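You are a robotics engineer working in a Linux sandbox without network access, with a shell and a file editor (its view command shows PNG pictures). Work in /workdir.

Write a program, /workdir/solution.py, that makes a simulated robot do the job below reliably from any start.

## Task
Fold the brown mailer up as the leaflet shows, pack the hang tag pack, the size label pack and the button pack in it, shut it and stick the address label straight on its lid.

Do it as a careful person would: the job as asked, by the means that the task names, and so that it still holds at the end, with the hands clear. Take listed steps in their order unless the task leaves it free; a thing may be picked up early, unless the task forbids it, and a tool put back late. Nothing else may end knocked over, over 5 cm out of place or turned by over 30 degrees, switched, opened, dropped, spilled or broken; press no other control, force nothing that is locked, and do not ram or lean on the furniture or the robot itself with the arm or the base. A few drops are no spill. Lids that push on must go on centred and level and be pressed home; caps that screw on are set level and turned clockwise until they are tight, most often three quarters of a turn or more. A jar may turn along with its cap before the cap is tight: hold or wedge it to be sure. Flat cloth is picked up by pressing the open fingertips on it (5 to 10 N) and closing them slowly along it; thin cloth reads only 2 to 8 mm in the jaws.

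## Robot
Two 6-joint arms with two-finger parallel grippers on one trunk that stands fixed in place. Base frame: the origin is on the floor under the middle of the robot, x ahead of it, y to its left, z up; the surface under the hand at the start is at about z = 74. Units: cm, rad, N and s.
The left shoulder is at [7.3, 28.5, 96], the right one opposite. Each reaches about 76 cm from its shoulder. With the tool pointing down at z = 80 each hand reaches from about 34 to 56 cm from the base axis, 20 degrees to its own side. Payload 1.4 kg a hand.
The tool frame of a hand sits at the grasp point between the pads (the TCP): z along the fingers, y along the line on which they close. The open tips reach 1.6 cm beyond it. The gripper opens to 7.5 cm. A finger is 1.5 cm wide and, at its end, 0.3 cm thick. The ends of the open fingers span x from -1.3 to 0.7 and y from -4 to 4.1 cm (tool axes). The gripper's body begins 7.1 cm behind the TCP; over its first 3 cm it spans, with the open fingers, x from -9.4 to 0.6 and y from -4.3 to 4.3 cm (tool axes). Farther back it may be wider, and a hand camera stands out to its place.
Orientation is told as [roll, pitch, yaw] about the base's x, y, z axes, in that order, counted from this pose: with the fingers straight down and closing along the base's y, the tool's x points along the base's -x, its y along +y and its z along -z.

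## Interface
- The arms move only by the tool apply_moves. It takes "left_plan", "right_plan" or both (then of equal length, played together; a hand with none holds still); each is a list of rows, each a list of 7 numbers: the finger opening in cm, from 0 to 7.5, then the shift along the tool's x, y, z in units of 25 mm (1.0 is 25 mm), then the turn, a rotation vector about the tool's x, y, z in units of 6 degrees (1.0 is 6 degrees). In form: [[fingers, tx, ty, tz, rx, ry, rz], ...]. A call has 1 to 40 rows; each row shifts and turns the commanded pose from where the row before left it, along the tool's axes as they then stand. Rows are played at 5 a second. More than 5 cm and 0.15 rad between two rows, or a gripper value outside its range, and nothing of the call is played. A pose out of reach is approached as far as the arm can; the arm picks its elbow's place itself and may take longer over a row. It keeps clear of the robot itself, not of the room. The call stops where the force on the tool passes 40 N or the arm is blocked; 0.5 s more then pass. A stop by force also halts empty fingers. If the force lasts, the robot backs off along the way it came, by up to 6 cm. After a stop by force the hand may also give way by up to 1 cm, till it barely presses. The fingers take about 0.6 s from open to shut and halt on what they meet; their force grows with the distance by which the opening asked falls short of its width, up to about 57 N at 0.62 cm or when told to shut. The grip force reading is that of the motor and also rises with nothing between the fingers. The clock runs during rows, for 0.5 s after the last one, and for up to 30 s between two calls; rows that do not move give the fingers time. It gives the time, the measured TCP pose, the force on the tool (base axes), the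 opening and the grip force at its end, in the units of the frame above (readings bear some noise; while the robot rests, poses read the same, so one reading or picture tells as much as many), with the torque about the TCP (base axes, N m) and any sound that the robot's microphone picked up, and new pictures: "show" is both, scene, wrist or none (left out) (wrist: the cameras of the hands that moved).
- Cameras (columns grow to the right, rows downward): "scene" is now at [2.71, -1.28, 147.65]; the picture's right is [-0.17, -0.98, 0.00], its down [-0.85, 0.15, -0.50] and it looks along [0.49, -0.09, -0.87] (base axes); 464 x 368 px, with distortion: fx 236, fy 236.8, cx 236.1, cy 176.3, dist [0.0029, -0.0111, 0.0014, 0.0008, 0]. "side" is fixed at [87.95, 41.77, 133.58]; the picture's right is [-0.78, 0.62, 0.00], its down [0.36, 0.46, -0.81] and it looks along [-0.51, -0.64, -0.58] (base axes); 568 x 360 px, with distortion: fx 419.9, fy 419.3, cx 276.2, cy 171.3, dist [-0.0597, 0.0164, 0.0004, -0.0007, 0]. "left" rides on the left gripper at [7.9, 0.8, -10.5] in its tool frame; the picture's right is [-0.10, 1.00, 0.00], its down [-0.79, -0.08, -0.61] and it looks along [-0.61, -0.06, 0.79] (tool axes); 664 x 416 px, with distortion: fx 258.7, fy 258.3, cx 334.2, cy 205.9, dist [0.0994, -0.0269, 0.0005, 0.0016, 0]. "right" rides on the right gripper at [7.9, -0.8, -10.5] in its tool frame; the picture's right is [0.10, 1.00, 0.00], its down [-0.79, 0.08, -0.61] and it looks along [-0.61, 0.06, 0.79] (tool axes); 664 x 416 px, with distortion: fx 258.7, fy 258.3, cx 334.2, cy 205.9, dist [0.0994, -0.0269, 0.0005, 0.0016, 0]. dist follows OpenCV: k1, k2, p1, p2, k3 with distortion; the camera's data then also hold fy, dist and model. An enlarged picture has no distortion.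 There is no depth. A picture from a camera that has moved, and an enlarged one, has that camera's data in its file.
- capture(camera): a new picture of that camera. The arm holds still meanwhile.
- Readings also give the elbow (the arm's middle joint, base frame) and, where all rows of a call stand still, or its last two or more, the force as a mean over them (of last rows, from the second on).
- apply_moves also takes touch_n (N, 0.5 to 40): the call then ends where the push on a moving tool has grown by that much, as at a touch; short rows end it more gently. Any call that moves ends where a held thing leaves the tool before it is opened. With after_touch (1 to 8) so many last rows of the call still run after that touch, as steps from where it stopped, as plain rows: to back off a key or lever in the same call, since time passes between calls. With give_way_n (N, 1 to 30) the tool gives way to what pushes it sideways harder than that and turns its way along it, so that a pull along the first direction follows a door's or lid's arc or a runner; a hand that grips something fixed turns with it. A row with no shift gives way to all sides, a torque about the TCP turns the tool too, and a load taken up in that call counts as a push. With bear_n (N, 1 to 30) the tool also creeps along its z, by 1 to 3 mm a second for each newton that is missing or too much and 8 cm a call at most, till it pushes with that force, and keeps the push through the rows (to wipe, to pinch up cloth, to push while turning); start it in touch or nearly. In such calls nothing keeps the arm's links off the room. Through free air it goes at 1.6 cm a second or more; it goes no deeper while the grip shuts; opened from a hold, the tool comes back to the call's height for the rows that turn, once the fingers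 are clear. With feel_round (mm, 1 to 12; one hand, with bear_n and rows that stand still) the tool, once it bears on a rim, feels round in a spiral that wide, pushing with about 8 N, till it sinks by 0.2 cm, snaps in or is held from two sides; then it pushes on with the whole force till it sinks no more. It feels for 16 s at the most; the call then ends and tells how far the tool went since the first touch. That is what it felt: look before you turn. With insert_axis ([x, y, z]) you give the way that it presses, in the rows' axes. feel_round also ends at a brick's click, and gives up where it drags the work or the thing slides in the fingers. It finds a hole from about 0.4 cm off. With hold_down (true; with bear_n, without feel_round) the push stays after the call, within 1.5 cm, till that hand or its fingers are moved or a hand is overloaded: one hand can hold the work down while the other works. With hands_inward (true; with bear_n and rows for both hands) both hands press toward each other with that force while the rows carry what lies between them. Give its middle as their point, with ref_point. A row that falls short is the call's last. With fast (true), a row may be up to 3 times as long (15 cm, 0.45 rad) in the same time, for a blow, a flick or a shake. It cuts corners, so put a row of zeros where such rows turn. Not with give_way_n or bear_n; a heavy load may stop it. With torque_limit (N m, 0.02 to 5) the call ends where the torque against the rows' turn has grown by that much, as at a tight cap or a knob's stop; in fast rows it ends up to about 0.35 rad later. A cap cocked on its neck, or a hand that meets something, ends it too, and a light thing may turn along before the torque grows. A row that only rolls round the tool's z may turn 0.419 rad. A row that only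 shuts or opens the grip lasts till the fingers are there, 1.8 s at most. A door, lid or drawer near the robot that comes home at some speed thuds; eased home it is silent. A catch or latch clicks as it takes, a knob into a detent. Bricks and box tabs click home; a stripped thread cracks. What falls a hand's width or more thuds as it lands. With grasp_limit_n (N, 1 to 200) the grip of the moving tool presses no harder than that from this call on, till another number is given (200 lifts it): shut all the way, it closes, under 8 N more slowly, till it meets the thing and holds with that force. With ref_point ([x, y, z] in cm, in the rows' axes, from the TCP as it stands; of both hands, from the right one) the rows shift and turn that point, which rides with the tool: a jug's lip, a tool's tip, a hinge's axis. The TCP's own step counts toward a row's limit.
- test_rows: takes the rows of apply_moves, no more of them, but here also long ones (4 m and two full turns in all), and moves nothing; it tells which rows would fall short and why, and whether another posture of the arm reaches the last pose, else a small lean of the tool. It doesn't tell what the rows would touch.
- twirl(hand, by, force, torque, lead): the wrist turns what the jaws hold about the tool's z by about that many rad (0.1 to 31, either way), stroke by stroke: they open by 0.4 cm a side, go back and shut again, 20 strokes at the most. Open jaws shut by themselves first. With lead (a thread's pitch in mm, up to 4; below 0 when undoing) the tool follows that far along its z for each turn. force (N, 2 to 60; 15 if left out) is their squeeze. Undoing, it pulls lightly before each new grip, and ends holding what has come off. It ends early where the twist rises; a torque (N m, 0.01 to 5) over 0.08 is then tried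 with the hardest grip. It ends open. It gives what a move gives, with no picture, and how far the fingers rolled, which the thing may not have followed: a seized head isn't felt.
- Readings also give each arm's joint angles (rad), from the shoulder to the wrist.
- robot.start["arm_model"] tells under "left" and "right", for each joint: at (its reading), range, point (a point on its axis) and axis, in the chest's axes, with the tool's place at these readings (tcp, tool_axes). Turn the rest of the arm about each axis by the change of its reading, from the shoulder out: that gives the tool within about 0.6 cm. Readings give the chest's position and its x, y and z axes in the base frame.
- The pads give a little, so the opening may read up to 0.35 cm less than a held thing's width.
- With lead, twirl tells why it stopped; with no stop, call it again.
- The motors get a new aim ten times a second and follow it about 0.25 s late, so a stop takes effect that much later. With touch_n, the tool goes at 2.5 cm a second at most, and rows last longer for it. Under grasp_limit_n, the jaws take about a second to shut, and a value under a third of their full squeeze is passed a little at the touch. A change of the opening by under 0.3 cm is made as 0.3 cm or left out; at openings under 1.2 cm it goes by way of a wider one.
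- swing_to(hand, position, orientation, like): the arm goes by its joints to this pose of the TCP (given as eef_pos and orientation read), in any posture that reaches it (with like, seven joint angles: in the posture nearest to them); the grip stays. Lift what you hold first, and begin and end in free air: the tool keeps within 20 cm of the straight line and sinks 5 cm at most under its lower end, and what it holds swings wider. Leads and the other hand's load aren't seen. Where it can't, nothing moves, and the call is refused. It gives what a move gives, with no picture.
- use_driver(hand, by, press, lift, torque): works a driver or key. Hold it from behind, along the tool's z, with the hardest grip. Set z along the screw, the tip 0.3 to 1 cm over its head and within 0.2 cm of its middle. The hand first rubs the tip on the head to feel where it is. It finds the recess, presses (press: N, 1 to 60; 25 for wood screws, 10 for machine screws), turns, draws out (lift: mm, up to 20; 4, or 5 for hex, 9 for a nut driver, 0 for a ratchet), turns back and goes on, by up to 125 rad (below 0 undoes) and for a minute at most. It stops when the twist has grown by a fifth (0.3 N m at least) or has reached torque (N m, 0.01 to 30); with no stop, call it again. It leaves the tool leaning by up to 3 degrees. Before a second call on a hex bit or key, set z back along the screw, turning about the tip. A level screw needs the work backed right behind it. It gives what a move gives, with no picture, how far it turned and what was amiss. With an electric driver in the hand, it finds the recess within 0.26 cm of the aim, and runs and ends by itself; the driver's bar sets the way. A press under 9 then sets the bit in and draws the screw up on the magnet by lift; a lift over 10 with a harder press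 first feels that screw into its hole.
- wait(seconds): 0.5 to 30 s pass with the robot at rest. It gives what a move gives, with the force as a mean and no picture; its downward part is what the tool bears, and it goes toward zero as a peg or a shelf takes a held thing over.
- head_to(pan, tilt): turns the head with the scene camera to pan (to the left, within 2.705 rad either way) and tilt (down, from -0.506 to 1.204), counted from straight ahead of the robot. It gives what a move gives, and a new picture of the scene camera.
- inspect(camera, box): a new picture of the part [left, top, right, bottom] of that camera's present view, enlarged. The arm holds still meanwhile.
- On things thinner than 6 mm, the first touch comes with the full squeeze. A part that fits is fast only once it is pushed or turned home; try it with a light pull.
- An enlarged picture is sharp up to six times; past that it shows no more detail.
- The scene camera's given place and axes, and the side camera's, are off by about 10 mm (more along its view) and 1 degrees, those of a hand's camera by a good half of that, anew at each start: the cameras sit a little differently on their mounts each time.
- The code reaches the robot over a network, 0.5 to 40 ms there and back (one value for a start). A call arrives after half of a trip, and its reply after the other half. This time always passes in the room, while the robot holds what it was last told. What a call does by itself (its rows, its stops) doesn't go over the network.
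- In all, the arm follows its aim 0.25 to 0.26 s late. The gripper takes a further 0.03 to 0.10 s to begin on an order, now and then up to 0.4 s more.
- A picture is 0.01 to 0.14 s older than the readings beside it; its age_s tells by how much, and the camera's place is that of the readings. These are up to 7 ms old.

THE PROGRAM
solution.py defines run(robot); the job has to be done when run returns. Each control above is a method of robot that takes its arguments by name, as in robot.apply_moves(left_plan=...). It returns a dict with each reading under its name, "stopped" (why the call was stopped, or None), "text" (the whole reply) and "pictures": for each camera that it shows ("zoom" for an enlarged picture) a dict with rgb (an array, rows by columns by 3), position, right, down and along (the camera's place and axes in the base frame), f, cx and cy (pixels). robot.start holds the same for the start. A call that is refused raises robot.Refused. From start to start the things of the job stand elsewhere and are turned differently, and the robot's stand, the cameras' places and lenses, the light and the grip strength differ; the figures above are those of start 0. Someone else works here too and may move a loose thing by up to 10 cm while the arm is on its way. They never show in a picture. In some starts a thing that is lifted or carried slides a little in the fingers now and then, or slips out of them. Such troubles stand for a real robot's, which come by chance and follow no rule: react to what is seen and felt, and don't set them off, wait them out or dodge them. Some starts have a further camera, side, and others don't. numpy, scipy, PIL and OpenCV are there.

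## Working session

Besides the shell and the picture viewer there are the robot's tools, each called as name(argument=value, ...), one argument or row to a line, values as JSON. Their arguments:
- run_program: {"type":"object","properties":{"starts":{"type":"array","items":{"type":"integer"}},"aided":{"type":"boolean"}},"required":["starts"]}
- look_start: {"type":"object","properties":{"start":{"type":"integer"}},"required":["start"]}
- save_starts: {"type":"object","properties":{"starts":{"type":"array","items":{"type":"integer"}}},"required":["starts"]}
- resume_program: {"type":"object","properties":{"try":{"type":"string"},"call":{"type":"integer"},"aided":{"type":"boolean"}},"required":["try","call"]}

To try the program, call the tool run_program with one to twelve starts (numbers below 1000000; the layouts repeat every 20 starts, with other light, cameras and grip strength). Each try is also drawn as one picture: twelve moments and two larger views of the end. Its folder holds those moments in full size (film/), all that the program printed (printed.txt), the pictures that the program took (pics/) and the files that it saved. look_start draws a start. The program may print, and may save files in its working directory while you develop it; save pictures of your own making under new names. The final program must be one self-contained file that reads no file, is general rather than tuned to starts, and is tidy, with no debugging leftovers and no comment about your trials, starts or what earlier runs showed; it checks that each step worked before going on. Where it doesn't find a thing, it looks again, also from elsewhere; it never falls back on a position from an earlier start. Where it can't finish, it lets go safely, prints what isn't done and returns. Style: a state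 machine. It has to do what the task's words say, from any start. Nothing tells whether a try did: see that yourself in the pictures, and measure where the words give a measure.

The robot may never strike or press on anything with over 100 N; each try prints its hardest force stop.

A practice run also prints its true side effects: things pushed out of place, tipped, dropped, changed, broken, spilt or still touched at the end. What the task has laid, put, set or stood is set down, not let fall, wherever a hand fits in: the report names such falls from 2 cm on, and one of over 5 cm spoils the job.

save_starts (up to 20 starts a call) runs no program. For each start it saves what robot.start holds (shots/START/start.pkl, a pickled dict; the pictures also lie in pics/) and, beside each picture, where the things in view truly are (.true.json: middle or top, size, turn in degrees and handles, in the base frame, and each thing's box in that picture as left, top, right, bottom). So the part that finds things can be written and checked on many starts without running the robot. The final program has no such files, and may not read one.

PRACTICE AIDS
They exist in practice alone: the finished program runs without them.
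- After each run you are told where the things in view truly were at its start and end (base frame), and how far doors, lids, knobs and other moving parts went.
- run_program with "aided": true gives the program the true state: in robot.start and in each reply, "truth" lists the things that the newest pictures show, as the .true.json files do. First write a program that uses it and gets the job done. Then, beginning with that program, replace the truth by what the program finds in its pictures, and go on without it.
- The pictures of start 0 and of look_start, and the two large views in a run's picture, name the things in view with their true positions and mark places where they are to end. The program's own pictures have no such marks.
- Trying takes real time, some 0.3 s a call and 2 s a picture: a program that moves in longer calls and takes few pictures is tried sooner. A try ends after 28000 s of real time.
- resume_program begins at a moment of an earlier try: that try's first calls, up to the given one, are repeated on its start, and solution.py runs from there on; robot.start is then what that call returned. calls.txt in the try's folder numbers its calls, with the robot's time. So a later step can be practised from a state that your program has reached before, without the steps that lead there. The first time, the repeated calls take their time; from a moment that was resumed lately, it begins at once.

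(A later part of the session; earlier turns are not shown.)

```bash
cd /workdir; cat xl.py; cat x1.py
```

```text
C=vec(.6,0,1.6)
LONG={'F':'front','B':'back','lid':'lid','tk':'tuck'}
for a_,b_ in(('l','left'),('r','right')):
    for c_,d_ in(('fe','front ear'),('be','back ear'),('o','outer'),('t','top'),('i','inner'),('w','wing')): LONG[a_+c_]=b_+' '+d_
def fo(b,**k): return {**b.folds,**{LONG[n]:v for n,v in k.items()}}
def hold(b,h,p,R,g=3,n=15):
    b.way(h,[vec(*p,2),vec(*p,.3)],R,g,C); b.go(h,vec(*p,.3),R,g,C,push=vec(0,0,-n))
def rider(b,panel,pt,R,**at):
    """tool pose that rides with a panel: R holds at folds `at`"""
    panel=LONG.get(panel,panel); Rf=panel_frames(fo(b,**at))[panel][0].T@R
    def f(g=None,back=0,push=FREE,part=TIP,**k):
        Q,t=panel_frames(fo(b,**k))[panel]; return b.at(Q@(vec(*pt)-back*Rf[:,2])+t,Q@Rf,g,part,push)
    return f
def pry(b,h,hinge,out,L,R,tops=(19,36),rests=(0,7),press=18,limit=7,x=.6,dbg=False):
    H=b.hands; hinge=vec(*hinge,.3); out=vec(*out,0); s=-np.sign(R[:,1]@out); A=lambda g:vec(x,s*g/2,1.6); ax=np.cross(out,UP); dn=vec(0,0,-press)
    p=hinge-(7.5-L-.55)*out; R0=rot(ax*np.radians(-1))@R
    H.swing(**{h:b.at(p+(0,0,4),R0,7.5,A(7.5))}); b.way(h,[p+(0,0,1),p],R0,7.5,A(7.5))
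    for top,rest in zip(tops,rests):
        b.go(h,p,R0,7.5,A(7.5),dn)
        H.rest(h,0,1,options=dict(grasp_limit_n=limit)); g=H.width(h); b.st('shut',h,part=A(g)); p1=b.where(h,A(g)); b.dz=p1[2]-.25; p1[2]=.3; d=g-L
        way=[]
        for a in np.linspace(0,top,int(top/6)+1)[1:]:
            c,sn=cos_sin(a); way.append(b.at(p1,rot(ax*np.radians(a))@R,0,A(d*c+np.sqrt(L*L-(d*sn)**2)),dn))
        H.move(**{h:way}); b.st('turned',h,part=A(H.width(h)))
        if dbg: b.tr('',[h])
        H.move(options=dict(grasp_limit_n=200),**{h:b.at(p1,rot(ax*np.radians(top*.4))@R,0,A(g),dn)}) if 0 else 0
        H.rest(h,7.5,1,options=dict(grasp_limit_n=200))
        b.go(h,p+(0,0,.6),rot(ax*np.radians(top))@R,7.5,A(7.5))
        if top!=tops[-1]: b.tr('',[h],True); b.go(h,p+(0,0,.6),R0,7.5,A(7.5))
    b.go(h,p+(0,0,6),R0,7.5,A(7.5))
def fork(b,h,wall,th,c,dip,g=None,r=3.6,s=3.7,off=(0,0,0),push=FREE,cam=1):
    sg=-1 if wall=='F' else 1; ct,st=cos_sin(th); rh=vec(sg*ct,0,st); S=SIDE[h]
    d=yawed(-S*c-b.yaw)@vec(cos_sin(dip)[0],0,-cos_sin(dip)[1]); y=unit(np.cross(d,rh)); x=np.cross(y,d)
    if cam*x@rh>0: x,y=-x,-y
    e=-unit(d-(d@rh)*rh); p=vec(sg*5.67,S*8.5,.15)+r*rh+s*e
    return b.at(p+off,np.c_[x,y,d],g,vec(-.6,0,.3),push)
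def take(b,h,stop,out,g=4.2,under=.7,away=4.5):
    """slides open fingers over a raised edge, the lower one `under` below the final pinch line"""
    H=b.hands; y=stop.R[:,1]*np.sign(stop.R[2,1]); o=yawed(b.yaw)@vec(*out,0); p=stop.p+y*(g/2-under)
    H.swing(**{h:Stop(p+o*away+(0,0,5),stop.R,g)}); H.move(**{h:[Stop(p+o*away+(0,0,.7),stop.R,g),Stop(p+o*(away-1),stop.R,g),Stop(p,stop.R,g)]}); b.st('in',h)
    H.move(**{h:[Stop(stop.p+y*(x/2-under),stop.R,x) for x in(3,2)]+[Stop(stop.p,stop.R,1.3)]})
def earp(b,h,wall,th,phi,psi,r,s,g=None,push=FREE,cam=1):
    sg=-1 if wall=='F' else 1; S=SIDE[h]; e=h[0]+('fe' if wall=='F' else 'be'); Q,t=panel_frames(fo(b,**{wall:th,e:phi}))[LONG[e]]
    d=yawed(-S*psi*sg)@vec(0,-S,0); x=np.cross(UP,d); x*=-cam*sg*np.sign(x[0])
    return b.at(Q@vec(sg*(5.67+r),S*(8.5+s),.15)+t,Q@np.c_[x,np.cross(d,x),d],g,TIP,push)
def sched(S,a0,a1,n):
    S=np.array(S,float); return [(a,np.interp(a,S[:,0],S[:,1])) for a in np.linspace(a0,a1,n+1)[1:]]
def drag(b,centre,yaw,n=4):
    H=b.hands; R=down(180); P={h:vec(0,13*SIDE[h],.3) for h in SIDE}
    H.swing(**{h:Stop(b.world(P[h]+(0,0,4))-R@TIP,R,0) for h in SIDE})
    H.move(**{h:[Stop(b.world(P[h]+(0,0,z))-R@TIP,R,0) for z in(1,.2,-.5,-1,-1)] for h in SIDE}); b.st('down')
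    z={h:b.where(h)[2]+74 for h in SIDE}; c0,y0=b.centre,b.yaw; way={h:[] for h in SIDE}
    def spot(h,k): p=c0+k*(centre-c0)+yawed(y0+k*(yaw-y0))@P[h]; p[2]=z[h]; return p
    for h in SIDE:
        way[h].append(Stop(spot(h,0)-R@TIP,R,0,-n*UP))
        for k in np.linspace(0,1,7): way[h].append(Stop(spot(h,k)-R@TIP,R,0,n*(.8*unit(spot(h,k+.01)-spot(h,k))-UP)))
    H.move(step=1,**way); b.st('dragged')
    H.move(**{h:[Stop(H.pose(h)[0]+(0,0,k),R,0) for k in(0,5)] for h in SIDE}); b.centre,b.yaw=centre,yaw
def flank(R,E,e,n,depth):
    """tip place and the tool point that goes there, for a shut finger whose back pushes an edge E"""
    s=np.sign(R[:,1]@(n-e)); t=R@vec(0,-s*.19,.98); ax=np.cross(e,n); t=unit(t-(t@ax)*ax)
    return E+depth*(t if t@n<0 else -e), vec(0,s*.22,1.6)
def pusher(b,panel,edge,out,R,depth,width,L,radial=1.5,dz=0):
    panel=LONG.get(panel,panel); out=vec(*out,0)
    def f(a,load=1,off=(0,0,0)):
        Q,t=panel_frames({**b.folds,panel:a})[panel]; e,n=Q@out,Q[:,2]; r=R(a) if callable(R) else R
        p,part=flank(r,Q@vec(*edge,0)+t,e,n,depth); ft=.022*width*(.4*a+9.6)/(L-(depth if a>70 else 0))
        return b.at(p+off+(0,0,dz),r,0,part,load*(ft*n-radial*e))
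    return f
def hold2(b,h,p,R,n=20):
    b.hands.swing(**{h:b.at(vec(*p,5),R,0,C)}); hold(b,h,p,R,0,n)
def unhold(b,h,up=8):
    H=b.hands; p,R=H.goal(h); H.move(**{h:[Stop(p,R),Stop(p+(0,0,up),R)]})
def overfold(b,h,panel,f,out,a0,top=168,back=100,dbg=False):
    H=b.hands; o=vec(*out,0)
    H.swing(**{h:f(a0,0,2*o+(0,0,5))}); H.move(**{h:[f(a0,0,2*o+(0,0,1)),f(a0,0,1.5*o),f(a0,0)]})
    for A in([a0+5,a0+15,50,65,80],[95,110,125],[140,155,top,top]):
        H.move(**{h:[f(a) for a in A]}); b.st(str(A[-1]),h)
        if dbg: b.tr('',['side',h])
    H.move(**{h:[f(a,k) for a,k in zip(np.linspace(top,back,5)[1:],(.75,.5,.25,0))]+[f(back-10,0,2*o+(0,0,5))]})
def park(b,*hs):
    H=b.hands; H.swing(**{h:Stop(vec(25,31*SIDE[h],74+26),down(180)) for h in hs or SIDE})


def stroke(b,h,hinge,out,L,R,th,top,press=15,limit=6,x=.6,first=False,goal=168,dbg=False):
    H=b.hands; hinge=vec(*hinge,.3); out=vec(*out,0); s=-np.sign(R[:,1]@out); A=lambda g:vec(x,s*g/2,1.6); ax=np.cross(out,UP); dn=vec(0,0,-press)
    d=min(7.5-L*cos_sin(th)[0]-.6,L+.3); p=hinge-d*out; lean=lambda a:rot(ax*np.radians(a))@R; R0=lean(-3); hc=L*cos_sin(th)[1]
    while not H.reaches(h,*b.at(p,lean(top),3,A(3))[:2],.08): top-=2
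    if first: H.swing(**{h:b.at(p+(0,0,hc+3),R0,7.5,A(7.5))})
    H.move(**{h:[b.at(p+(0,0,.6),R0,7.5,A(7.5)),b.at(p,R0,7.5,A(7.5)),b.at(p,R0,7.5,A(7.5),dn)]})
    p1=b.where(h,A(7.5)); b.dz=p1[2]-.25; p1[2]=.3; d=(hinge-p1)@out
    if th<31:
        H.move(options=dict(grasp_limit_n=limit),**{h:[b.at(p1,R0,d+1,A(7.2),dn-k*out) for k in(1,2,3,4,5)]}); g=H.width(h); print('  shut g',g,'d %.2f'%d,'dz %.2f'%b.dz,'th %.0f'%np.degrees(np.arccos(min(1,(g-d)/L))),'(%.0f)'%th)
        if g<d+L*cos_sin(45)[0]: th=np.degrees(np.arccos(max(0,(g-d)/L)))
    if th<31:
        d1=g-L*cos_sin(th)[0]
        def gp(a): c,sn=cos_sin(a); return d1*c+np.sqrt(max(1,L*L-(d1*sn+hc)**2))
        H.move(turn=8.2,**{h:[b.at(p1,lean(a),gp(a)-1.5,A(gp(a)),dn-5*out) for a in np.linspace(0,top,int(top/8)+2)[1:]]}); a=top; gg=gp(a)
    else:
        top=min(top,np.degrees(np.arcsin(min(1,(L-1.5)/d)))); end=min(goal,90+top+np.degrees(np.arcsin(min(1,d*cos_sin(top)[0]/L)))); way=[]
        for t in np.linspace(th,end,int((end-th)/8)+2):
            a=np.interp(t,[th,130,150,170],[0,top,top,top-(15 if d>L-.3 else 0)])
            gg=d*cos_sin(a)[0]+L*cos_sin(t-a)[0] if t<90+a else d*cos_sin(t)[1]/cos_sin(t-a)[1]
            gg=np.clip(gg+.25,1.25,7.5); way.append(b.at(p1,lean(a),gg,A(gg),dn-3*out*(t>90)))
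        H.move(turn=8.2,options=dict(grasp_limit_n=3*limit),**{h:way+way[-1:]*2}); print('  d %.2f end %.0f top %.0f'%(d,end,top))
    g=H.width(h); print('  pred g %.2f'%gg,g,b.where(h,A(g))-p1); b.tr('',[h,'side'] if dbg else [h]); p1=b.where(h,A(g)); p1[2]=.3
    H.move(options=dict(grasp_limit_n=200),**{h:[b.at(p1,lean(a*(1-.2*k)),g+(7.5-g)*k/4,A(g+(7.5-g)*k/4),dn) for k in(1,2,3,4)]+[b.at(p1,lean(0),7.5,A(7.5),dn)]})
    p1=b.where(h,A(7.5)); H.move(**{h:[b.at(p1,lean(0),7.5,A(7.5),dn),b.at(p1,lean(0),7.5,A(7.5)),b.at(p1+(0,0,1),lean(0),7.5,A(7.5))]})
def fold(b,h,panel,hinge,out,L,R,top,limit,goal=168,dbg=False,until=84,n=8):
    first=True; name=LONG[panel]; H=b.hands
    for i in range(n):
        th=b.folds[name]
        if th>until: break
        stroke(b,h,hinge,out,L,R,th,top,limit=limit,first=first,goal=goal,dbg=dbg); first=False; b.tr('rest',[h,'scene','side'],True)
    p,R=H.goal(h); H.move(**{h:Stop(p+(0,0,8),R)})
def front_ear(b,h,top=166,s0=3.7,r=3.4,cycles=1):
    H=b.hands; S=SIDE[h]; name=h+' front ear'; o=OTHER[h]
    hold2(b,o,(1,-S*13),tool(o,10,25,180),15)
    def f(a,g=None,up=0):
        Q,t=panel_frames({**b.folds,name:a})[name]; z=Q@vec(1,0,0); x=Q@vec(0,-S,0)
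        return b.at(Q@vec(-5.67-r-up,S*(8.5+s0),.15)+t,np.c_[x,np.cross(z,x),z],g,C)
    a0=max(b.folds[name],-10); a1=a0
    while not H.reaches(h,*f(a1)[:2],.04): a1+=2
    def start(up):
        s=f(a1,4,up); return Stop(s.p+f(a0,4,up).p-s.p,s.R,4)
    H.swing(**{h:start(6)}); H.move(**{h:start(0)}); b.st('in %.0f'%a1,h,part=C); b.tr('',[h])
    H.move(**{h:[f(a1,3),f(a1+3,0)]}); H.rest(h,0,2); b.st('shut',h,part=C)
    for k in range(cycles):
        H.move(**{h:[f(a) for a in np.arange(a1+10 if k==0 else 100,top,12)]+[f(top)]*2}); b.st('top',h,part=C); b.tr('',[h,'side'])
        H.move(**{h:[f(a) for a in np.linspace(top,88,7)]})
    H.rest(h,2.5,1); H.move(**{h:f(88,2.5,7)}); unhold(b,o); b.tr('rest',[h,'side','scene'],True)
def tilted(b,stop,S,tau):
    """the stop as it goes when the box is tipped by tau about its edge on side S"""
    Q=yawed(b.yaw)@leftward(-S*tau)@yawed(-b.yaw); c=b.world((0,S*8.83,.1)); return stop._replace(p=c+Q@(stop.p-c),R=Q@stop.R)
def ear_grip(b,h,B0,lam,r=2.9,s=2.6):
    name=h+' back ear'; S=SIDE[h]; Rf=panel_frames({**b.folds,'back':B0,name:90})[name][0].T@ahead(lam)@down(180)
    def f(B,g=None,back=0,push=FREE,e=None):
        Q,t=panel_frames({**b.folds,'back':B,name:b.folds[name] if e is None else e})[name]
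        return b.at(Q@(vec(5.67+r,S*(8.5+s),.15)-back*Rf[:,2])+t,Q@Rf,g,TIP,push)
    return f
def crank(b,mid=46,end=86):
    H=b.hands; fr=ear_grip(b,'right',0,3); fl=ear_grip(b,'left',mid,3,2.7,2.7)
    H.swing(right=fr(0,4,7)); H.move(right=fr(0,4)); H.rest('right',0,1); b.st('pinch','right')
    H.move(right=[fr(a,push=-1.5*UP) for a in np.linspace(0,mid,7)]); b.tr('mid',['side','scene'])
    H.swing(left=fl(mid,4,7)); H.move(left=fl(mid,4)); b.tr('',['left']); H.rest('left',0,1); b.st('pinch','left')
    H.move(right=fr(mid,0)); H.rest('right',3,1); H.move(right=fr(mid,3,8)); park(b,'right')
    H.move(left=[fl(a,push=-2*UP) for a in np.linspace(mid,end,7)]+[fl(end,push=-8*UP,e=90)]); b.st('held','left'); b.folds['back']=end; b.folds['left back ear']=90
    b.grip=tuple(fl(end,push=-8*UP))
def chain(b,h,u0=.3,lam=28,r2=2.7,r1=4.9,tau=18,dbg=True):
    H=b.hands; S=SIDE[h]; o=OTHER[h]
    def face(panel,v,O,I):
        Q,t=panel_frames({**b.folds,h+' outer':O,h+' top':I/2,h+' inner':I/2})[h+' '+panel]; return Q@vec(u0,S*v,0)+t,Q[:,2]
    def att(beta): return leftward(-S*beta)@ahead(lam)@down(180)
    def one(O,I,beta=68,off=0,load=1,g=0):
        p,n=face('inner',15.81+r2,O,I); F=.255*min(O,.4*O+9.6)/(r2+6.5*cos_sin(I)[0])
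        return b.at(p+off,att(beta),g,vec(.6,-S*(g/2+.2),1.6),load*F*n)
    def two(I,gap=.05,O=90):
        p2,n=face('inner',15.81+r2,O,I); p1,m=face('outer',8.83+r1,O,I); p1=p1-gap*m; p1[2]=min(p1[2],p2[2]); d=p2-p1
        beta=np.degrees(np.arctan2(d[2],abs(d[1]))); g=max(1.3,np.linalg.norm(d)-.2*(I<100))
        return b.at(p1,att(beta),g,vec(.6,S*g/2,1.6),1.5*m*(I<140))
    look=lambda tag:(b.st(tag,h),b.tr('',['side',h,o,'scene']),b.zoom('side',(0,S*9,5),12)) if dbg else 0
    H.move(**{o:[tilted(b,Stop(*b.grip),-S,t) for t in(tau/2,tau)]}); b.tr('tilt',['side','scene'])
    s0=tilted(b,one(0,0,off=vec(0,0,-1.6),load=0),-S,tau); back=s0._replace(p=s0.p+yawed(b.yaw)@vec(0,S*6,0))
    H.swing(**{h:back._replace(p=back.p+(0,0,6))}); H.move(**{h:[back,s0]}); look('under')
    K=[(0,0,1),(8,4,.8),(18,8,.5),(28,12,.2),(36,15,0)]
    H.move(**{h:[tilted(b,one(O,I),-S,tau*k) for O,I,k in K],o:[tilted(b,Stop(*b.grip),-S,tau*k) for O,I,k in K]}); look('36')
    H.move(**{h:[one(O,I) for O,I in((50,19),(64,23),(78,27),(89,31))]}); look('89'); b.ck('o89')
    H.move(**{h:[one(89,31,g=g) for g in(1.5,3,4)]+[two(I) for I in(35,50,70,90)]}); look('90')
    H.move(**{h:[two(I) for I in(105,120,135,150)]}); look('150'); b.ck('i150')
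    H.move(**{h:[two(I) for I in(160,170)]}); look('170')
    s=b.at((u0,S*8.5,3.7),att(0),0,C); H.move(**{h:[s]*5}); look('shut')
    H.rest(h,3,2); look('open'); H.move(**{h:b.at((u0-4,S*8.5,12),att(0),3,C)})

def inner_strokes(b,h,u=-1,lam=22,top=36,until=44,dbg=False):
    S=SIDE[h]; first=True; H=b.hands
    for i in range(5):
        th=b.folds[h+' top']+b.folds[h+' inner']
        if th>until: break
        stroke(b,h,(u,S*15.45),(0,S),6.3,ahead(lam)@down(180),th,top,limit=5,first=first,goal=135,dbg=dbg); first=False; b.tr('rest',[h,'scene','side'],True)
    p,R=H.goal(h); H.move(**{h:Stop(p+(0,0,8),R)})
def lift_outer(b,h,lam=15,r=3.6,end=90,dbg=False):
    H=b.hands; S=SIDE[h]; o=OTHER[h]; name=h+' inner'
    hold2(b,o,(0,-S*3),tool(o,10,25,180),15)
    I0=b.folds[h+' top']+b.folds[name]; k=b.folds[h+' top']/I0
    def f(O,I,g=None,up=0,load=0):
        Q,t=panel_frames({**b.folds,h+' outer':O,h+' top':k*I,name:(1-k)*I})[name]; R=leftward(-S*(90-O-I))@ahead(lam)@down(180)
        n=panel_frames({**b.folds,h+' outer':O})[h+' outer'][0][:,2]
        return b.at(Q@vec(0,S*(15.81+r),.15)+t-up*R[:,2],R,g,C,load*n*.255*min(O,.4*O+9.6)/6.5)
    I1=max(I0,55); s=f(0,I0,4); s1=f(0,I1,4); s=Stop(s.p+s.R@C-s1.R@C,s1.R,4)
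    H.swing(**{h:s._replace(p=s.p-5*s.R[:,2])}); H.move(**{h:s}); b.st('in',h,part=C); b.tr('',[h])
    H.move(**{h:[f(0,I1,3),f(0,I1,0)]}); H.rest(h,0,2); b.st('shut',h,part=C)
    Is=lambda O:np.interp(O,[0,40,90],[I1,I1,25])
    H.move(**{h:[f(O,Is(O),load=1) for O in list(np.arange(10,end,10))+[end,end]]}); b.st('top',h,part=C); b.tr('',[h,'side',o])
    H.move(**{h:[f(O,I) for O,I in((75,28),(60,32),(46,36))]}); H.rest(h,3,1); H.move(**{h:f(46,36,3,7)}); unhold(b,o); b.tr('rest',[h,o,'side','scene'],True)

def roll(b,h,u0=2.5,lam=43,z1=4.3,dbg=True,ku=.2):
    H=b.hands; S=SIDE[h]; o=OTHER[h]; O0,i0=b.folds[h+' outer'],b.folds[h+' inner']; P=vec(.65,0,-6.2)
    def att(beta): return leftward(-S*beta)@ahead(lam)@down(180)
    def two(O,t,i,r2,gap=.2,off=0,load=1):
        P=panel_frames({**b.folds,h+' outer':O,h+' top':t,h+' inner':i}); Q,c=P[h+' inner']; n=Q[:,2]; e=S*Q[:,1]; p2=Q@vec(u0,S*(15.81+r2),0)+c
        Q,c=P[h+' outer']; m=Q[:,2]; p1=Q@vec(u0,S*(8.83+z1),-gap)+c; d=p2-p1
        beta=np.clip(np.degrees(np.arctan2(d[2],-S*d[1])),0,np.interp(O,[45,85],[38,56])); g=np.clip(np.hypot(d[1],max(d[2],0)),1.3,5)
        F=.24*max(0,min(i-i0+3,.4*i+9.6))/r2; G=max(0,.255*(O-O0)-F*(r2+7*cos_sin(t+i)[0]))/z1*(O>85); f=load*(F*n+G*m); f[0]=ku*abs(f[1])
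        return b.at(p2-off*n,att(beta),g,vec(.3,-S*g/2,1.6),f)
    look=lambda tag:(b.st(tag,h),b.tr('',['side',h])) if dbg else 0
    s=two(O0,0,i0,2.4,off=2.8,load=0); H.swing(**{h:s._replace(p=s.p+yawed(b.yaw)@vec(-10,S*1,5))}); H.move(**{h:[s,two(O0,0,i0,2.4,load=0)]}); look('at')
    H.move(**{h:[two(*x) for x in((55,3,i0+3,2.4),(70,6,i0+10,2.5),(85,8,60,2.6),(88,10,74,2.7),(89,12,88,2.8))]}); look('100')
    H.move(**{h:[two(*x,gap=.1) for x in((89,12,105,2.9),(89,12,122,3),(89,20,132,3.2))]}); look('152')
    s=lambda z,g,n=0:b.at((u0,S*(9.2-g/2),z),att(0),g,TIP,vec(0,-S*.2*n,-n))._replace(part=P if n else TIP)
    H.move(**{h:[s(3.5,2),s(3,1.6),s(2.6,1.3),s(2,1.3,8)]}); look('deep'); H.clicks=0
    for n in(20,25,30,33,36,39):
        H.move(**{h:[s(1.7,1.3,n)]*2}); look(str(n))
        if H.clicks>=2: break
    H.move(**{h:s(1.7,1.3,3)}); H.move(**{h:s(2.5,1.3)}); H.move(**{h:b.at((u0,S*8.5,2.5),att(0),3)}); look('open'); H.move(**{h:b.at((u0-7,S*8.5,10),att(0),3)})
def hold_wall(b,h,n=10,lam=35):
    H=b.hands; S=SIDE[h]; f=lambda z,g,n=0:b.at((1-(z-3)*.7,S*8.5,z),ahead(lam)@down(180),g,TIP,-n*UP)
    H.swing(**{h:f(10,3.5)}); H.move(**{h:f(3,3.5)}); H.rest(h,0,2); H.move(**{h:f(3,0,n)}); b.st('wall',h)
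def let_go(b,h,g=3,back=9):
    H=b.hands; p,R=H.pose(h); H.move(**{h:Stop(p,R)}); H.rest(h,g,2); H.move(**{h:Stop(p-back*R[:,2],R)})
def run(robot):
    b=Dev(robot); H=b.hands
    roll(b,'right'); let_go(b,'left'); park(b); b.tr('',['scene','side','right','left'],True); b.ck('R')
    hold_wall(b,'right'); roll(b,'left'); let_go(b,'right'); park(b); b.tr('',['scene','side','right','left'],True); b.ck('L'); b.zoom('scene')
```

```bash
cd /workdir; cat p2_see.py; cat p3_job.py
```

```text
# ---------------------------------------------------------------- the mailer's shape

def both_sides(half):
    return half + [(u, -v) for u, v in half[::-1]]


def panel_table():
    """name: (parent, point on the crease, crease axis, outline), all on the flat blank."""
    notch = [(-11.85 + 1.05 * s, 1.05 * c) for c, s in map(cos_sin, (90, 60, 30, 0))]
    corner = [(26.0 + 2.45 * s, 4.8 + 2.45 * c) for c, s in map(cos_sin, (0, 22, 45, 68, 90))]
    panels = {
        "base": (None, (0, 0), (0, 1), both_sides([(-5.67, 8.83), (5.67, 8.83)])),
        "front": ("base", (-5.67, 0), (0, 1), both_sides(notch + [(-11.85, 8.5), (-5.67, 8.5)])),
        "back": ("base", (5.67, 0), (0, -1), both_sides([(5.67, 8.5), (11.97, 8.5)])),
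        "lid": ("back", (11.97, 0), (0, -1), both_sides([(11.97, 7.66), (22.9, 7.66)])),
        "tuck": ("lid", (22.95, 0), (0, -1), both_sides([(22.95, 7.25)] + corner)),
    }
    ear = [(5.98, 8.5), (5.98, 13.4), (6.3, 13.65), (10.15, 13.65), (11.5, 11.3), (11.75, 8.5)]
    inner = [(5.35, 15.81), (5.1, 21.8), (4.05, 21.8), (3.9, 22.1), (2.1, 22.1), (1.9, 21.8)]
    wing = [(12.15, 7.66), (12.4, 8.6), (12.8, 9.6), (13.5, 10.6), (15.0, 12.0), (16.7, 13.0), (20.3, 13.0), (22.25, 7.66)]
    for side, s in SIDE.items():
        for name, parent, crease, outline in (
                ("front ear", "front", 8.5, [(-u, v) for u, v in ear]),
                ("back ear", "back", 8.5, ear),
                ("outer", "base", 8.83, [(-5.8, 8.83), (-5.8, 15.1), (5.8, 15.1), (5.8, 8.83)]),
                ("top", side + " outer", 15.14, [(-5.4, 15.14), (-5.4, 15.81), (5.4, 15.81), (5.4, 15.14)]),
                ("inner", side + " top", 15.81, inner + [(-u, v) for u, v in inner[::-1]]),
                ("wing", "lid", 7.66, wing)):
            panels[f"{side} {name}"] = (parent, (0, s * crease), (s, 0), [(u, s * v) for u, v in outline])
    return panels


PANELS = panel_table()
CARD = 0.3
GRID, GRID_ORIGIN = 20, vec(22, 30)      # cells per cm, and the base's middle, in maps of the flat blank


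def panel_frames(folds):
    """Each panel's turn and shift from the flat blank to where the creases' angles put it."""
    frames = {"base": (np.eye(3), np.zeros(3))}
    for name, (parent, point, axis, _) in PANELS.items():
        if parent:
            (R, t), pivot = frames[parent], vec(*point, CARD / 2)
            turn = rot(vec(*axis, 0) * np.radians(folds[name]))
            frames[name] = R @ turn, t + R @ (pivot - turn @ pivot)
    return frames


def outline_map():
    """Signed distance from the flat blank's outline, negative inside."""
    inside = np.zeros((60 * GRID, 60 * GRID), np.uint8)
    for *_, outline in PANELS.values():
        cv2.fillPoly(inside, [np.round((np.array(outline) + GRID_ORIGIN) * GRID).astype(np.int32)], 1)
    inside = cv2.morphologyEx(inside, cv2.MORPH_CLOSE, np.ones((7, 7)))
    signed = cv2.distanceTransform(1 - inside, cv2.DIST_L2, 5) - cv2.distanceTransform(inside, cv2.DIST_L2, 5)
    return cv2.GaussianBlur(signed / GRID, (0, 0), 1)


OUTLINE = outline_map()


# ---------------------------------------------------------------- pictures

CARD_TINT = vec(0.43, 0.19)              # ln(R/B) and ln(R/G), over those of the table


def sample(image, xy):
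    flat = xy.reshape(xy.shape[0], -1, 2).astype(np.float32)
    out = cv2.remap(image, flat[..., 0], flat[..., 1], cv2.INTER_LINEAR, borderMode=cv2.BORDER_REPLICATE)
    return out.reshape(xy.shape[:-1] + image.shape[2:])


class View:
    """A picture with its camera's pose, as brightness and tint relative to the table."""

    def __init__(self, picture, white=None):
        self.rgb = picture["rgb"]
        self.size = vec(self.rgb.shape[1], self.rgb.shape[0])
        self.p = vec(*picture["position"])
        self.R = Rotation.from_matrix(np.array([picture["right"], picture["down"], picture["along"]]).T).as_matrix()
        self.focal = vec(picture["f"], picture.get("fy", picture["f"]))
        self.middle = vec(picture["cx"], picture["cy"])
        self.lens = vec(*picture.get("dist", [0] * 5))
        log = np.log(cv2.GaussianBlur(self.rgb.astype(np.float32), (0, 0), 0.8) + 4)
        self.light = log.mean(-1)
        tint = np.stack([log[..., 0] - log[..., 2], log[..., 0] - log[..., 1]], -1)
        self.white = self.table_tint(tint) if white is None else white
        self.tint = (tint - self.white).astype(np.float32)

    def table_tint(self, tint):
        spots = np.mgrid[30:60:0.5, -40:20:0.5, TABLE:TABLE + 1].reshape(3, -1).T
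        pixels = self.pixels(spots[self.shows(spots)])
        light, tint = sample(self.light, pixels), sample(tint, pixels)
        tint = tint[light > np.percentile(light, 60)]
        return np.median(tint[tint[:, 0] < np.percentile(tint[:, 0], 10) + 0.15], 0)

    def pixels(self, points, pose=None):
        p, R = pose or (self.p, self.R)
        d = (points - p) @ R
        depth = np.maximum(d[..., 2], 1e-3)
        x, y = np.clip(d[..., 0] / depth, -1.6, 1.6), np.clip(d[..., 1] / depth, -1.2, 1.2)
        k1, k2, p1, p2, k3 = self.lens
        r = x * x + y * y
        gain = 1 + r * (k1 + r * (k2 + r * k3))
        bent = [x * gain + 2 * p1 * x * y + p2 * (r + 2 * x * x), y * gain + p1 * (r + 2 * y * y) + 2 * p2 * x * y]
        return np.stack(bent, -1) * self.focal + self.middle

    def shows(self, points, border=2):
        pixels = self.pixels(points)
        return ((pixels > border) & (pixels < self.size - 1 - border)).all(-1) & ((points - self.p) @ self.R[:, 2] > 1)

    def rays(self, pixels):
        """Directions in the camera's own axes."""
        K = np.array([[self.focal[0], 0, self.middle[0]], [0, self.focal[1], self.middle[1]], [0, 0, 1]])
        flat = cv2.undistortPoints(np.asarray(pixels, float).reshape(-1, 1, 2), K, self.lens)[:, 0]
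        return np.c_[flat, np.ones(len(flat))]

    def on_level(self, pixels, z):
        d = self.rays(pixels) @ self.R.T
        return self.p + d * ((z - self.p[2]) / np.minimum(d[:, 2], -0.02))[:, None]

    def brown(self):
        off = self.tint - CARD_TINT
        mask = ((off[..., 0] > -0.22) & (off[..., 0] < 0.25) & (abs(off[..., 1] - 0.42 * off[..., 0]) < 0.08)).astype(np.uint8)
        return cv2.morphologyEx(cv2.morphologyEx(mask, cv2.MORPH_OPEN, np.ones((3, 3))), cv2.MORPH_CLOSE, np.ones((3, 3)))

    def card_rim(self):
        """Rays to where the largest stretches of card end against the table."""
        count, labels, stats, _ = cv2.connectedComponentsWithStats(self.brown())
        if count < 2:
            return np.zeros((0, 3))
        area = stats[1:, cv2.CC_STAT_AREA]
        mask = np.isin(labels, 1 + np.flatnonzero(area > 0.2 * area.max())).astype(np.uint8)
        rim = np.vstack([c[:, 0] for c in cv2.findContours(mask, cv2.RETR_EXTERNAL, cv2.CHAIN_APPROX_NONE)[0]])[::2].astype(float)
        soft = cv2.GaussianBlur(mask.astype(np.float32), (0, 0), 2)
        out = -np.stack([sample(cv2.Sobel(soft, -1, 1, 0), rim), sample(cv2.Sobel(soft, -1, 0, 1), rim)], -1)
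        out /= np.linalg.norm(out, axis=1)[:, None] + 1e-9
        beyond = rim + 5 * out
        free = ((rim > 4) & (rim < self.size - 5)).all(1) & (sample(self.tint, beyond)[:, 0] < 0.15)
        free &= sample(self.light, beyond) > sample(self.light, rim - 6 * out) - 0.1
        return self.rays((rim + 0.5 * out)[free]) if free.any() else np.zeros((0, 3))


def rim_miss(rays, p, R, centre, yaw):
    """How far rays from a camera pass the outline of a flat blank (cm, as seen from about 20 cm)."""
    B = yawed(yaw)
    d, eye = rays @ R.T @ B, (p - centre) @ B
    drop = np.minimum(d[:, 2], -0.05)
    miss = [sample(OUTLINE, ((eye + d * ((z - eye[2]) / drop)[:, None])[:, :2] + GRID_ORIGIN) * GRID) for z in (0, CARD)]
    return np.minimum(*miss) * np.maximum(0.6, 20 * drop / -eye[2]) * np.sqrt(-drop / np.linalg.norm(d, axis=1))


def finger_ends(g):
    """The two fingers' corners that stand out farthest in the hand camera's picture."""
    return np.array([(0.6, s * (g / 2 + 0.19), 1.6) for s in (1, -1)])


def find_finger_ends(views, guesses):
    """Where those corners are, in pictures whose background changes while the fingers stay."""
    red = np.percentile([v.rgb[..., 0] for v in views], 75, axis=0).astype(np.float32)
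    found = []
    for x, y in np.round(guesses).astype(int):
        patch = cv2.resize(cv2.GaussianBlur(red[y - 25:y + 30, x - 30:x + 30], (0, 0), 0.5), None, fx=4, fy=4, interpolation=cv2.INTER_CUBIC)
        level = (np.percentile(patch, 4) + np.percentile(patch, 60)) / 2
        _, labels, stats, _ = cv2.connectedComponentsWithStats((patch < level).astype(np.uint8))
        rows, columns = np.nonzero(labels == 1 + stats[1:, cv2.CC_STAT_AREA].argmax())
        found.append((vec(columns[rows <= rows.min() + 6].mean(), rows.min() - 0.5) + 0.5) / 4 - 0.5 + (x - 30, y - 25))
    return np.array(found)


def mounted(mount, errors):
    """A hand camera's true place and axes in the tool frame."""
    return mount[0] + errors[15:18], rot(errors[18:21]) @ mount[1]


def fit_arm(arm, shots, mount, width, centre, yaw):
    """An arm's errors from its camera's (view, joints) of the flat blank; also the share of rim that fits."""
    first = shots[0][0]
    ends = find_finger_ends([view for view, _ in shots], first.pixels(finger_ends(width), mount))
    rims = [(view.card_rim(), q) for view, q in shots]
    rims = [(rays, q) for rays, q in rims if len(rays) > 30]
    if len(rims) < 4:
        return arm.errors, 0.0

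    def camera(q, errors):
        (p, R), (place, axes) = arm.true_pose(q, errors), mounted(mount, errors)
        return p + R @ place, R @ axes

    def linearised(errors):
        parts = [slopes(lambda x: 0.02 * (first.pixels(finger_ends(width), mounted(mount, x)) - ends).ravel(), errors, [1e-4] * 21)] * 600
        for rays, q in rims:
            parts.append(through_pose(lambda p, R: rim_miss(rays, p, R, centre, yaw), lambda x: camera(q, x), errors))
        return np.concatenate([e for e, _ in parts]), np.vstack([J for _, J in parts])

    errors = robust_fit(linearised, Arm.USUAL, Arm.SPREAD, [3, 3, 2, 2, 1, 1, 0.5, 0.5, 0.3, 0.3, 0.2, 0.2, 0.15, 0.15], 0.6)
    return errors, np.mean([np.mean(abs(rim_miss(rays, *camera(q, errors), centre, yaw)) < 0.2) for rays, q in rims])


def search_blank(view):
    """The flat blank's rough place and turn in a head picture, and the share of it that shows."""
    cell, low = 0.5, vec(-15, -70)
    grid = np.mgrid[0:240, 0:280].transpose(1, 2, 0) * cell + low
    spots = np.dstack([grid, np.full(grid.shape[:2], TABLE)])
    seen = sample(view.brown().astype(np.float32), view.pixels(spots)) * view.shows(spots)
    patch = np.mgrid[-62:63, -62:63].transpose(1, 2, 0) * cell
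    best = (-np.inf,)
    for yaw in range(-180, 180, 4):
        signed = sample(OUTLINE, (patch @ yawed(yaw)[:2, :2] + GRID_ORIGIN) * GRID)
        shape = np.where(signed < 0, 1.0, np.where(signed < 2, -1.0, 0.0)).astype(np.float32)
        score = cv2.matchTemplate(seen.astype(np.float32), shape, cv2.TM_CCORR) / (signed < 0).sum()
        at = np.unravel_index(score.argmax(), score.shape)
        best = max(best, (score.max(), yaw, *((vec(*at) + 62) * cell + low)))
    return vec(best[2], best[3], TABLE), float(best[1]), best[0]


def head_pose(view, errors):
    return view.p + view.R @ errors[:3], view.R @ rot(errors[3:])


def fit_blank(view, centre, yaw, with_head):
    """The flat blank's exact place and turn, a correction of the head camera, and the share of rim that fits."""
    rays = view.card_rim()
    if len(rays) < 30:
        return centre, yaw, np.zeros(6), 0.0

    def camera(x):
        (p, R), B = head_pose(view, x[3:]), yawed(x[2])
        return (p - vec(x[0], x[1], TABLE)) @ B, B.T @ R

    def residual(p, R):
        return rim_miss(rays, p, R, np.zeros(3), 0.0)

    spread = np.r_[5, 5, 10, np.r_[[1.0] * 3, np.radians([1.0] * 3)] * (1 if with_head else 1e-3)]
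    x = robust_fit(lambda x: through_pose(residual, camera, x), np.r_[centre[:2], yaw, np.zeros(6)], spread,
                   [2, 1, 1, 0.5, 0.3, 0.2, 0.15, 0.1, 0.1], 0.2)
    return vec(x[0], x[1], TABLE), x[2], x[3:], np.mean(abs(residual(*camera(x))) < 0.2)


# ---------------------------------------------------------------- the job

# Looks at the flat blank that calibrate the left hand: tip u, v, z, lean ahead, lean leftward, camera side.
CALIBRATION_LOOKS = [
    (-4, -2, 14, 15, -45, 240), (0, 4, 16, -20, -45, 240), (-6, -3, 10, 0, 5, 220), (0, 4, 10, 35, 15, 220),
    (0, 9, 12, 5, -45, 150), (-4, 6, 13, 40, -20, 130), (-7, 6, 13, 15, 10, 90), (10, 7, 11, 35, -15, 70),
    (3, 9, 15, 35, -10, 60), (-1, 9, 13, 0, -30, 50)]


def tool(h, forward, inward, camera):
    """A tool attitude told for the left hand, mirrored for the right one; inward leans the tip towards the other hand."""
    s = SIDE[h]
    return ahead(forward) @ leftward(-s * inward) @ down(s * camera)


def pointing(h, compass, dip, roll):
    """The same for a tool that points to a compass direction and dips below the horizon; at roll 0 its camera is on top."""
    s = SIDE[h]
    return yawed(s * compass) @ ahead(90 - dip) @ down(s * roll)


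class Job:
    def __init__(self, robot):
        self.robot = robot
        self.hands = Hands(robot)
        self.white = {}                      # each camera's tint of the table
        self.head_errors = np.zeros(6)
        self.mount = {}
        self.centre, self.yaw = None, 0.0    # the mailer's frame
        self.folds = {name: 0.0 for name in PANELS}

    # ---- frames

    def world(self, point):
        return self.centre + np.asarray(point, float) @ yawed(self.yaw).T

    def local(self, point):
        return (point - self.centre) @ yawed(self.yaw)

    def at(self, point, R, g=None, part=TIP, push=FREE):
        """The stop that puts a part of the tool at a point, all in the mailer's frame."""
        B = yawed(self.yaw)
        return Stop(self.world(point) - B @ R @ part, B @ R, g, None if push is None else B @ push, part)

    def where(self, h, part=TIP):
        p, R = self.hands.pose(h)
        return self.local(p + R @ part)

    def on(self, panel, point, folds=None):
        """A point of the flat blank as the folds carry it, and the direction in which its panel's inner face looks."""
        R, t = panel_frames({**self.folds, **(folds or {})})[panel]
        return R @ point + t, R[:, 2]

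    # ---- looking

    def head_view(self, picture):
        view = View(picture, self.white.get("scene"))
        self.white["scene"] = view.white
        view.p, view.R = head_pose(view, self.head_errors)
        return view

    def overview(self):
        self.hands.last = self.robot.head_to(pan=0.0, tilt=1.05)
        return self.head_view(self.hands.last["pictures"]["scene"])

    def close_up(self, overview, points, border=4):
        pixels = overview.pixels(np.asarray(points))
        low, high = pixels.min(0) - border, pixels.max(0) + border
        half = max((high - low) / overview.size).clip(1 / 6, 1) * overview.size / 2
        middle = np.clip((low + high) / 2, half, overview.size - half)
        box = [int(x) for x in np.r_[middle - half, middle + half]]
        return self.head_view(self.robot.inspect(camera="scene", box=box)["pictures"]["zoom"])

    def park(self, *hs):
        """Takes hands up and out of the head camera's view of the mailer."""
        hs = hs or SIDE
        low = {h: self.hands.goal(h) for h in hs if self.hands.goal(h)[0][2] < TABLE + 14}
        if low:
            self.hands.move(step=3, **{h: Stop(vec(p[0], p[1], TABLE + 15), R) for h, (p, R) in low.items()})
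        self.hands.swing(**{h: Stop(vec(28, 29 * SIDE[h], TABLE + 24), down(180)) for h in hs})

    def find_blank(self, with_head=False):
        overview = self.overview()
        self.centre, self.yaw, share = search_blank(overview)
        if share < 0.5:
            raise Trouble("the flat mailer is not in view")
        corners = [(u, v, 0) for *_, outline in PANELS.values() for u, v in outline]
        view = self.close_up(overview, self.world(corners))
        self.centre, self.yaw, errors, share = fit_blank(view, self.centre, self.yaw, with_head)
        self.head_errors += errors
        return share

    def calibrate_hand(self, h):
        hands, shots = self.hands, []
        for u, v, z, forward, sideways, camera in CALIBRATION_LOOKS:
            R = tool(h, forward, -sideways, camera)
            hands.swing(**{h: Stop(self.centre + vec(u, v * SIDE[h], z) - R @ TIP, R, 7.5)})
            shots.append((hands.rest(h, show="wrist")["pictures"][h], hands.joints(h)))
        whites = np.array([View(picture).white for picture, _ in shots])
        self.white[h] = np.median(whites, 0)
        shots = [(View(picture, self.white[h]), q) for picture, q in shots]
        p, R = hands.reading(h)
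        self.mount[h] = R.T @ (shots[-1][0].p - p), R.T @ shots[-1][0].R
        hands.arm[h].errors, share = fit_arm(hands.arm[h], shots, self.mount[h], hands.width(h), self.centre, self.yaw)
        self.park(h)
        return share
```

```bash
cd /workdir; cat runs/070_start9/printed.txt | head -40; ls runs/071_start9/pics | tail -60 | head -70; cat mon.py
```

```text
deep r tip [ 3.14 -8.13  3.96] e [ 0.14 -0.03  0.96] er 1 f [ 6.3  0.5 -8.4] read [-7. -2.  8.] g 2.02
>>  ([40.5, -4.6, 74.1], 11.0, 0) lfe=87 rfe=90 lbe=88 rbe=90 lo=37 lt=-1 li=44 ro=90 rt=31 ri=130
narrow r tip [ 3.19 -8.35  3.87] e [0.19 0.1  0.87] er 1 f [ 5.8  0.6 -7.6] read [-2. -2.  6.] g 1.41
>>  ([40.5, -4.6, 74.1], 11.0, 0) lfe=87 rfe=90 lbe=88 rbe=90 lo=37 lt=-1 li=44 ro=90 rt=46 ri=125
10 r tip [ 3.48 -8.29  2.15] e [0.48 0.16 0.35] er 2 f [-0.5 -0.4 -8.2] read [-2. -1. 13.] g 1.38
>>  ([40.5, -4.6, 74.1], 11.0, 0) lfe=87 rfe=90 lbe=88 rbe=90 lo=37 lt=-1 li=44 ro=90 rt=53 ri=122
20 r tip [ 3.37 -8.32  2.09] e [0.37 0.13 0.29] er 2 f [  1.9  -0.7 -17.6] read [-3. -2. 22.] g 1.34
>>  ([40.5, -4.6, 74.1], 11.0, 0) lfe=87 rfe=90 lbe=88 rbe=90 lo=37 lt=-1 li=44 ro=90 rt=54 ri=122
26 r tip [ 3.03 -8.55  1.65] e [ 0.03 -0.1  -0.15] er 1 f [  2.3  -0.8 -21.7] read [-3. -2. 25.] g 1.34
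>>  ([40.5, -4.6, 74.1], 11.0, 0) lfe=87 rfe=90 lbe=88 rbe=90 lo=37 lt=-1 li=44 ro=90 rt=55 ri=121
30 r tip [ 2.8  -8.63  1.45] e [-0.2  -0.18 -0.35] er 1 f [  3.   -0.9 -25.2] read [-2. -2. 29.] g 1.31
>>  ([40.5, -4.6, 74.1], 11.0, 0) lfe=87 rfe=90 lbe=88 rbe=90 lo=37 lt=-1 li=44 ro=90 rt=56 ri=120
   STOP 579 stopped in row 2 (right hand): the held thing left the tool; the commanded pose is now the measured one
   SOUND 579 heard: click, click
34 r tip [ 2.93 -8.92  1.2 ] e [-0.07 -0.47 -0.6 ] er 1 f [  0.4  -1.2 -25. ] read [ 0.  0. 31.] g 1.28
>>  ([40.6, -4.6, 74.1], 11.0, 0) lfe=87 rfe=90 lbe=88 rbe=90 lo=37 lt=-1 li=44 ro=90 rt=82 ri=98
37 r tip [ 2.87 -8.79  1.16] e [-0.13 -0.34 -0.64] er 1 f [  0.5  -1.4 -27.4] read [ 2. -2. 32.] g 1.28
>>  ([40.6, -4.6, 74.1], 11.0, 0) lfe=87 rfe=90 lbe=88 rbe=90 lo=37 lt=-1 li=44 ro=90 rt=90 ri=91
shut r tip [ 2.84 -8.79  1.15] e [-0.16 -0.34 -0.65] er 3 f [  0.3  -1.7 -27.5] read [ 0. -2. 32.] g 0.93
>>  ([40.6, -4.6, 74.1], 11.0, 0) lfe=87 rfe=90 lbe=88 rbe=90 lo=37 lt=-1 li=44 ro=90 rt=90 ri=90
loose r tip [ 2.9  -8.79  1.14] e [-0.1  -0.35 -0.66] er 2 f [  0.1  -1.4 -27.1] read [ 1. -0. 33.] g 1.44
>>  ([40.6, -4.6, 74.1], 11.0, 0) lfe=87 rfe=90 lbe=88 rbe=90 lo=37 lt=-1 li=44 ro=90 rt=91 ri=88
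open r tip [ 2.14 -8.71  1.57] e [-0.86 -0.31 -0.93] er 3 f [ 1.1 -0.1  1.9] read [ 1. -0.  1.] g 3.04
>>  ([40.6, -4.6, 74.2], 10.0, 0) lfe=87 rfe=90 lbe=89 rbe=90 lo=37 lt=-1 li=44 ro=90 rt=90 ri=90
>>  ([40.5, -4.7, 74.2], 10.0, 0) F=88 B=87 lfe=87 lbe=89 lo=37 lt=-1 li=44 ri=90
651_right.json
651_right.png
652_left.json
652_left.png
661_side.json
661_side.png
662_left.json
662_left.png
664_side.json
664_side.png
665_left.json
665_left.png
667_side.json
667_side.png
668_left.json
668_left.png
670_side.json
670_side.png
671_left.json
671_left.png
673_side.json
673_side.png
674_left.json
674_left.png
676_side.json
676_side.png
677_left.json
677_left.png
679_side.json
679_side.png
680_left.json
680_left.png
682_side.json
682_side.png
683_left.json
683_left.png
685_side.json
685_side.png
686_left.json
686_left.png
688_side.json
688_side.png
689_left.json
689_left.png
694_side.json
694_side.png
695_left.json
695_left.png
704_scene.json
704_scene.png
705_side.json
705_side.png
706_right.json
706_right.png
707_left.json
707_left.png
708_scene.json
708_scene.png
709_zoom.json
709_zoom.png
import sys,glob,cv2,numpy as np
# mon.py run pattern cols width [i j k...]
d=sorted(glob.glob(f'/workdir/runs/{sys.argv[1]}*'))[-1]; f=sorted(sum([glob.glob(f'{d}/pics/*{p}*.png') for p in sys.argv[2].split(',')],[]))
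cols=int(sys.argv[3]); W=int(sys.argv[4])
if len(sys.argv)>5: f=eval('f['+sys.argv[5]+']') if ':' in sys.argv[5] else [f[int(i)] for i in sys.argv[5:]]
ims=[]
for x in f:
    i=cv2.imread(x); H=int(W*0.66); k=min(W/i.shape[1],H/i.shape[0]); i=cv2.resize(i,None,fx=k,fy=k,interpolation=cv2.INTER_AREA if k<1 else cv2.INTER_CUBIC)
    i=(255*(i/255.)**0.75).astype(np.uint8)
    o=np.zeros((H,W,3),np.uint8); o[:i.shape[0],:i.shape[1]]=i[:H,:W]; cv2.putText(o,x.split('/')[-1][:-4],(3,14),0,.5,(0,0,255),1); ims.append(o)
ims+=[ims[0]*0]*(-len(ims)%cols)
cv2.imwrite('/workdir/v/m.png',np.vstack([np.hstack(ims[r:r+cols]) for r in range(0,len(ims),cols)])); print(d,len(f))
```

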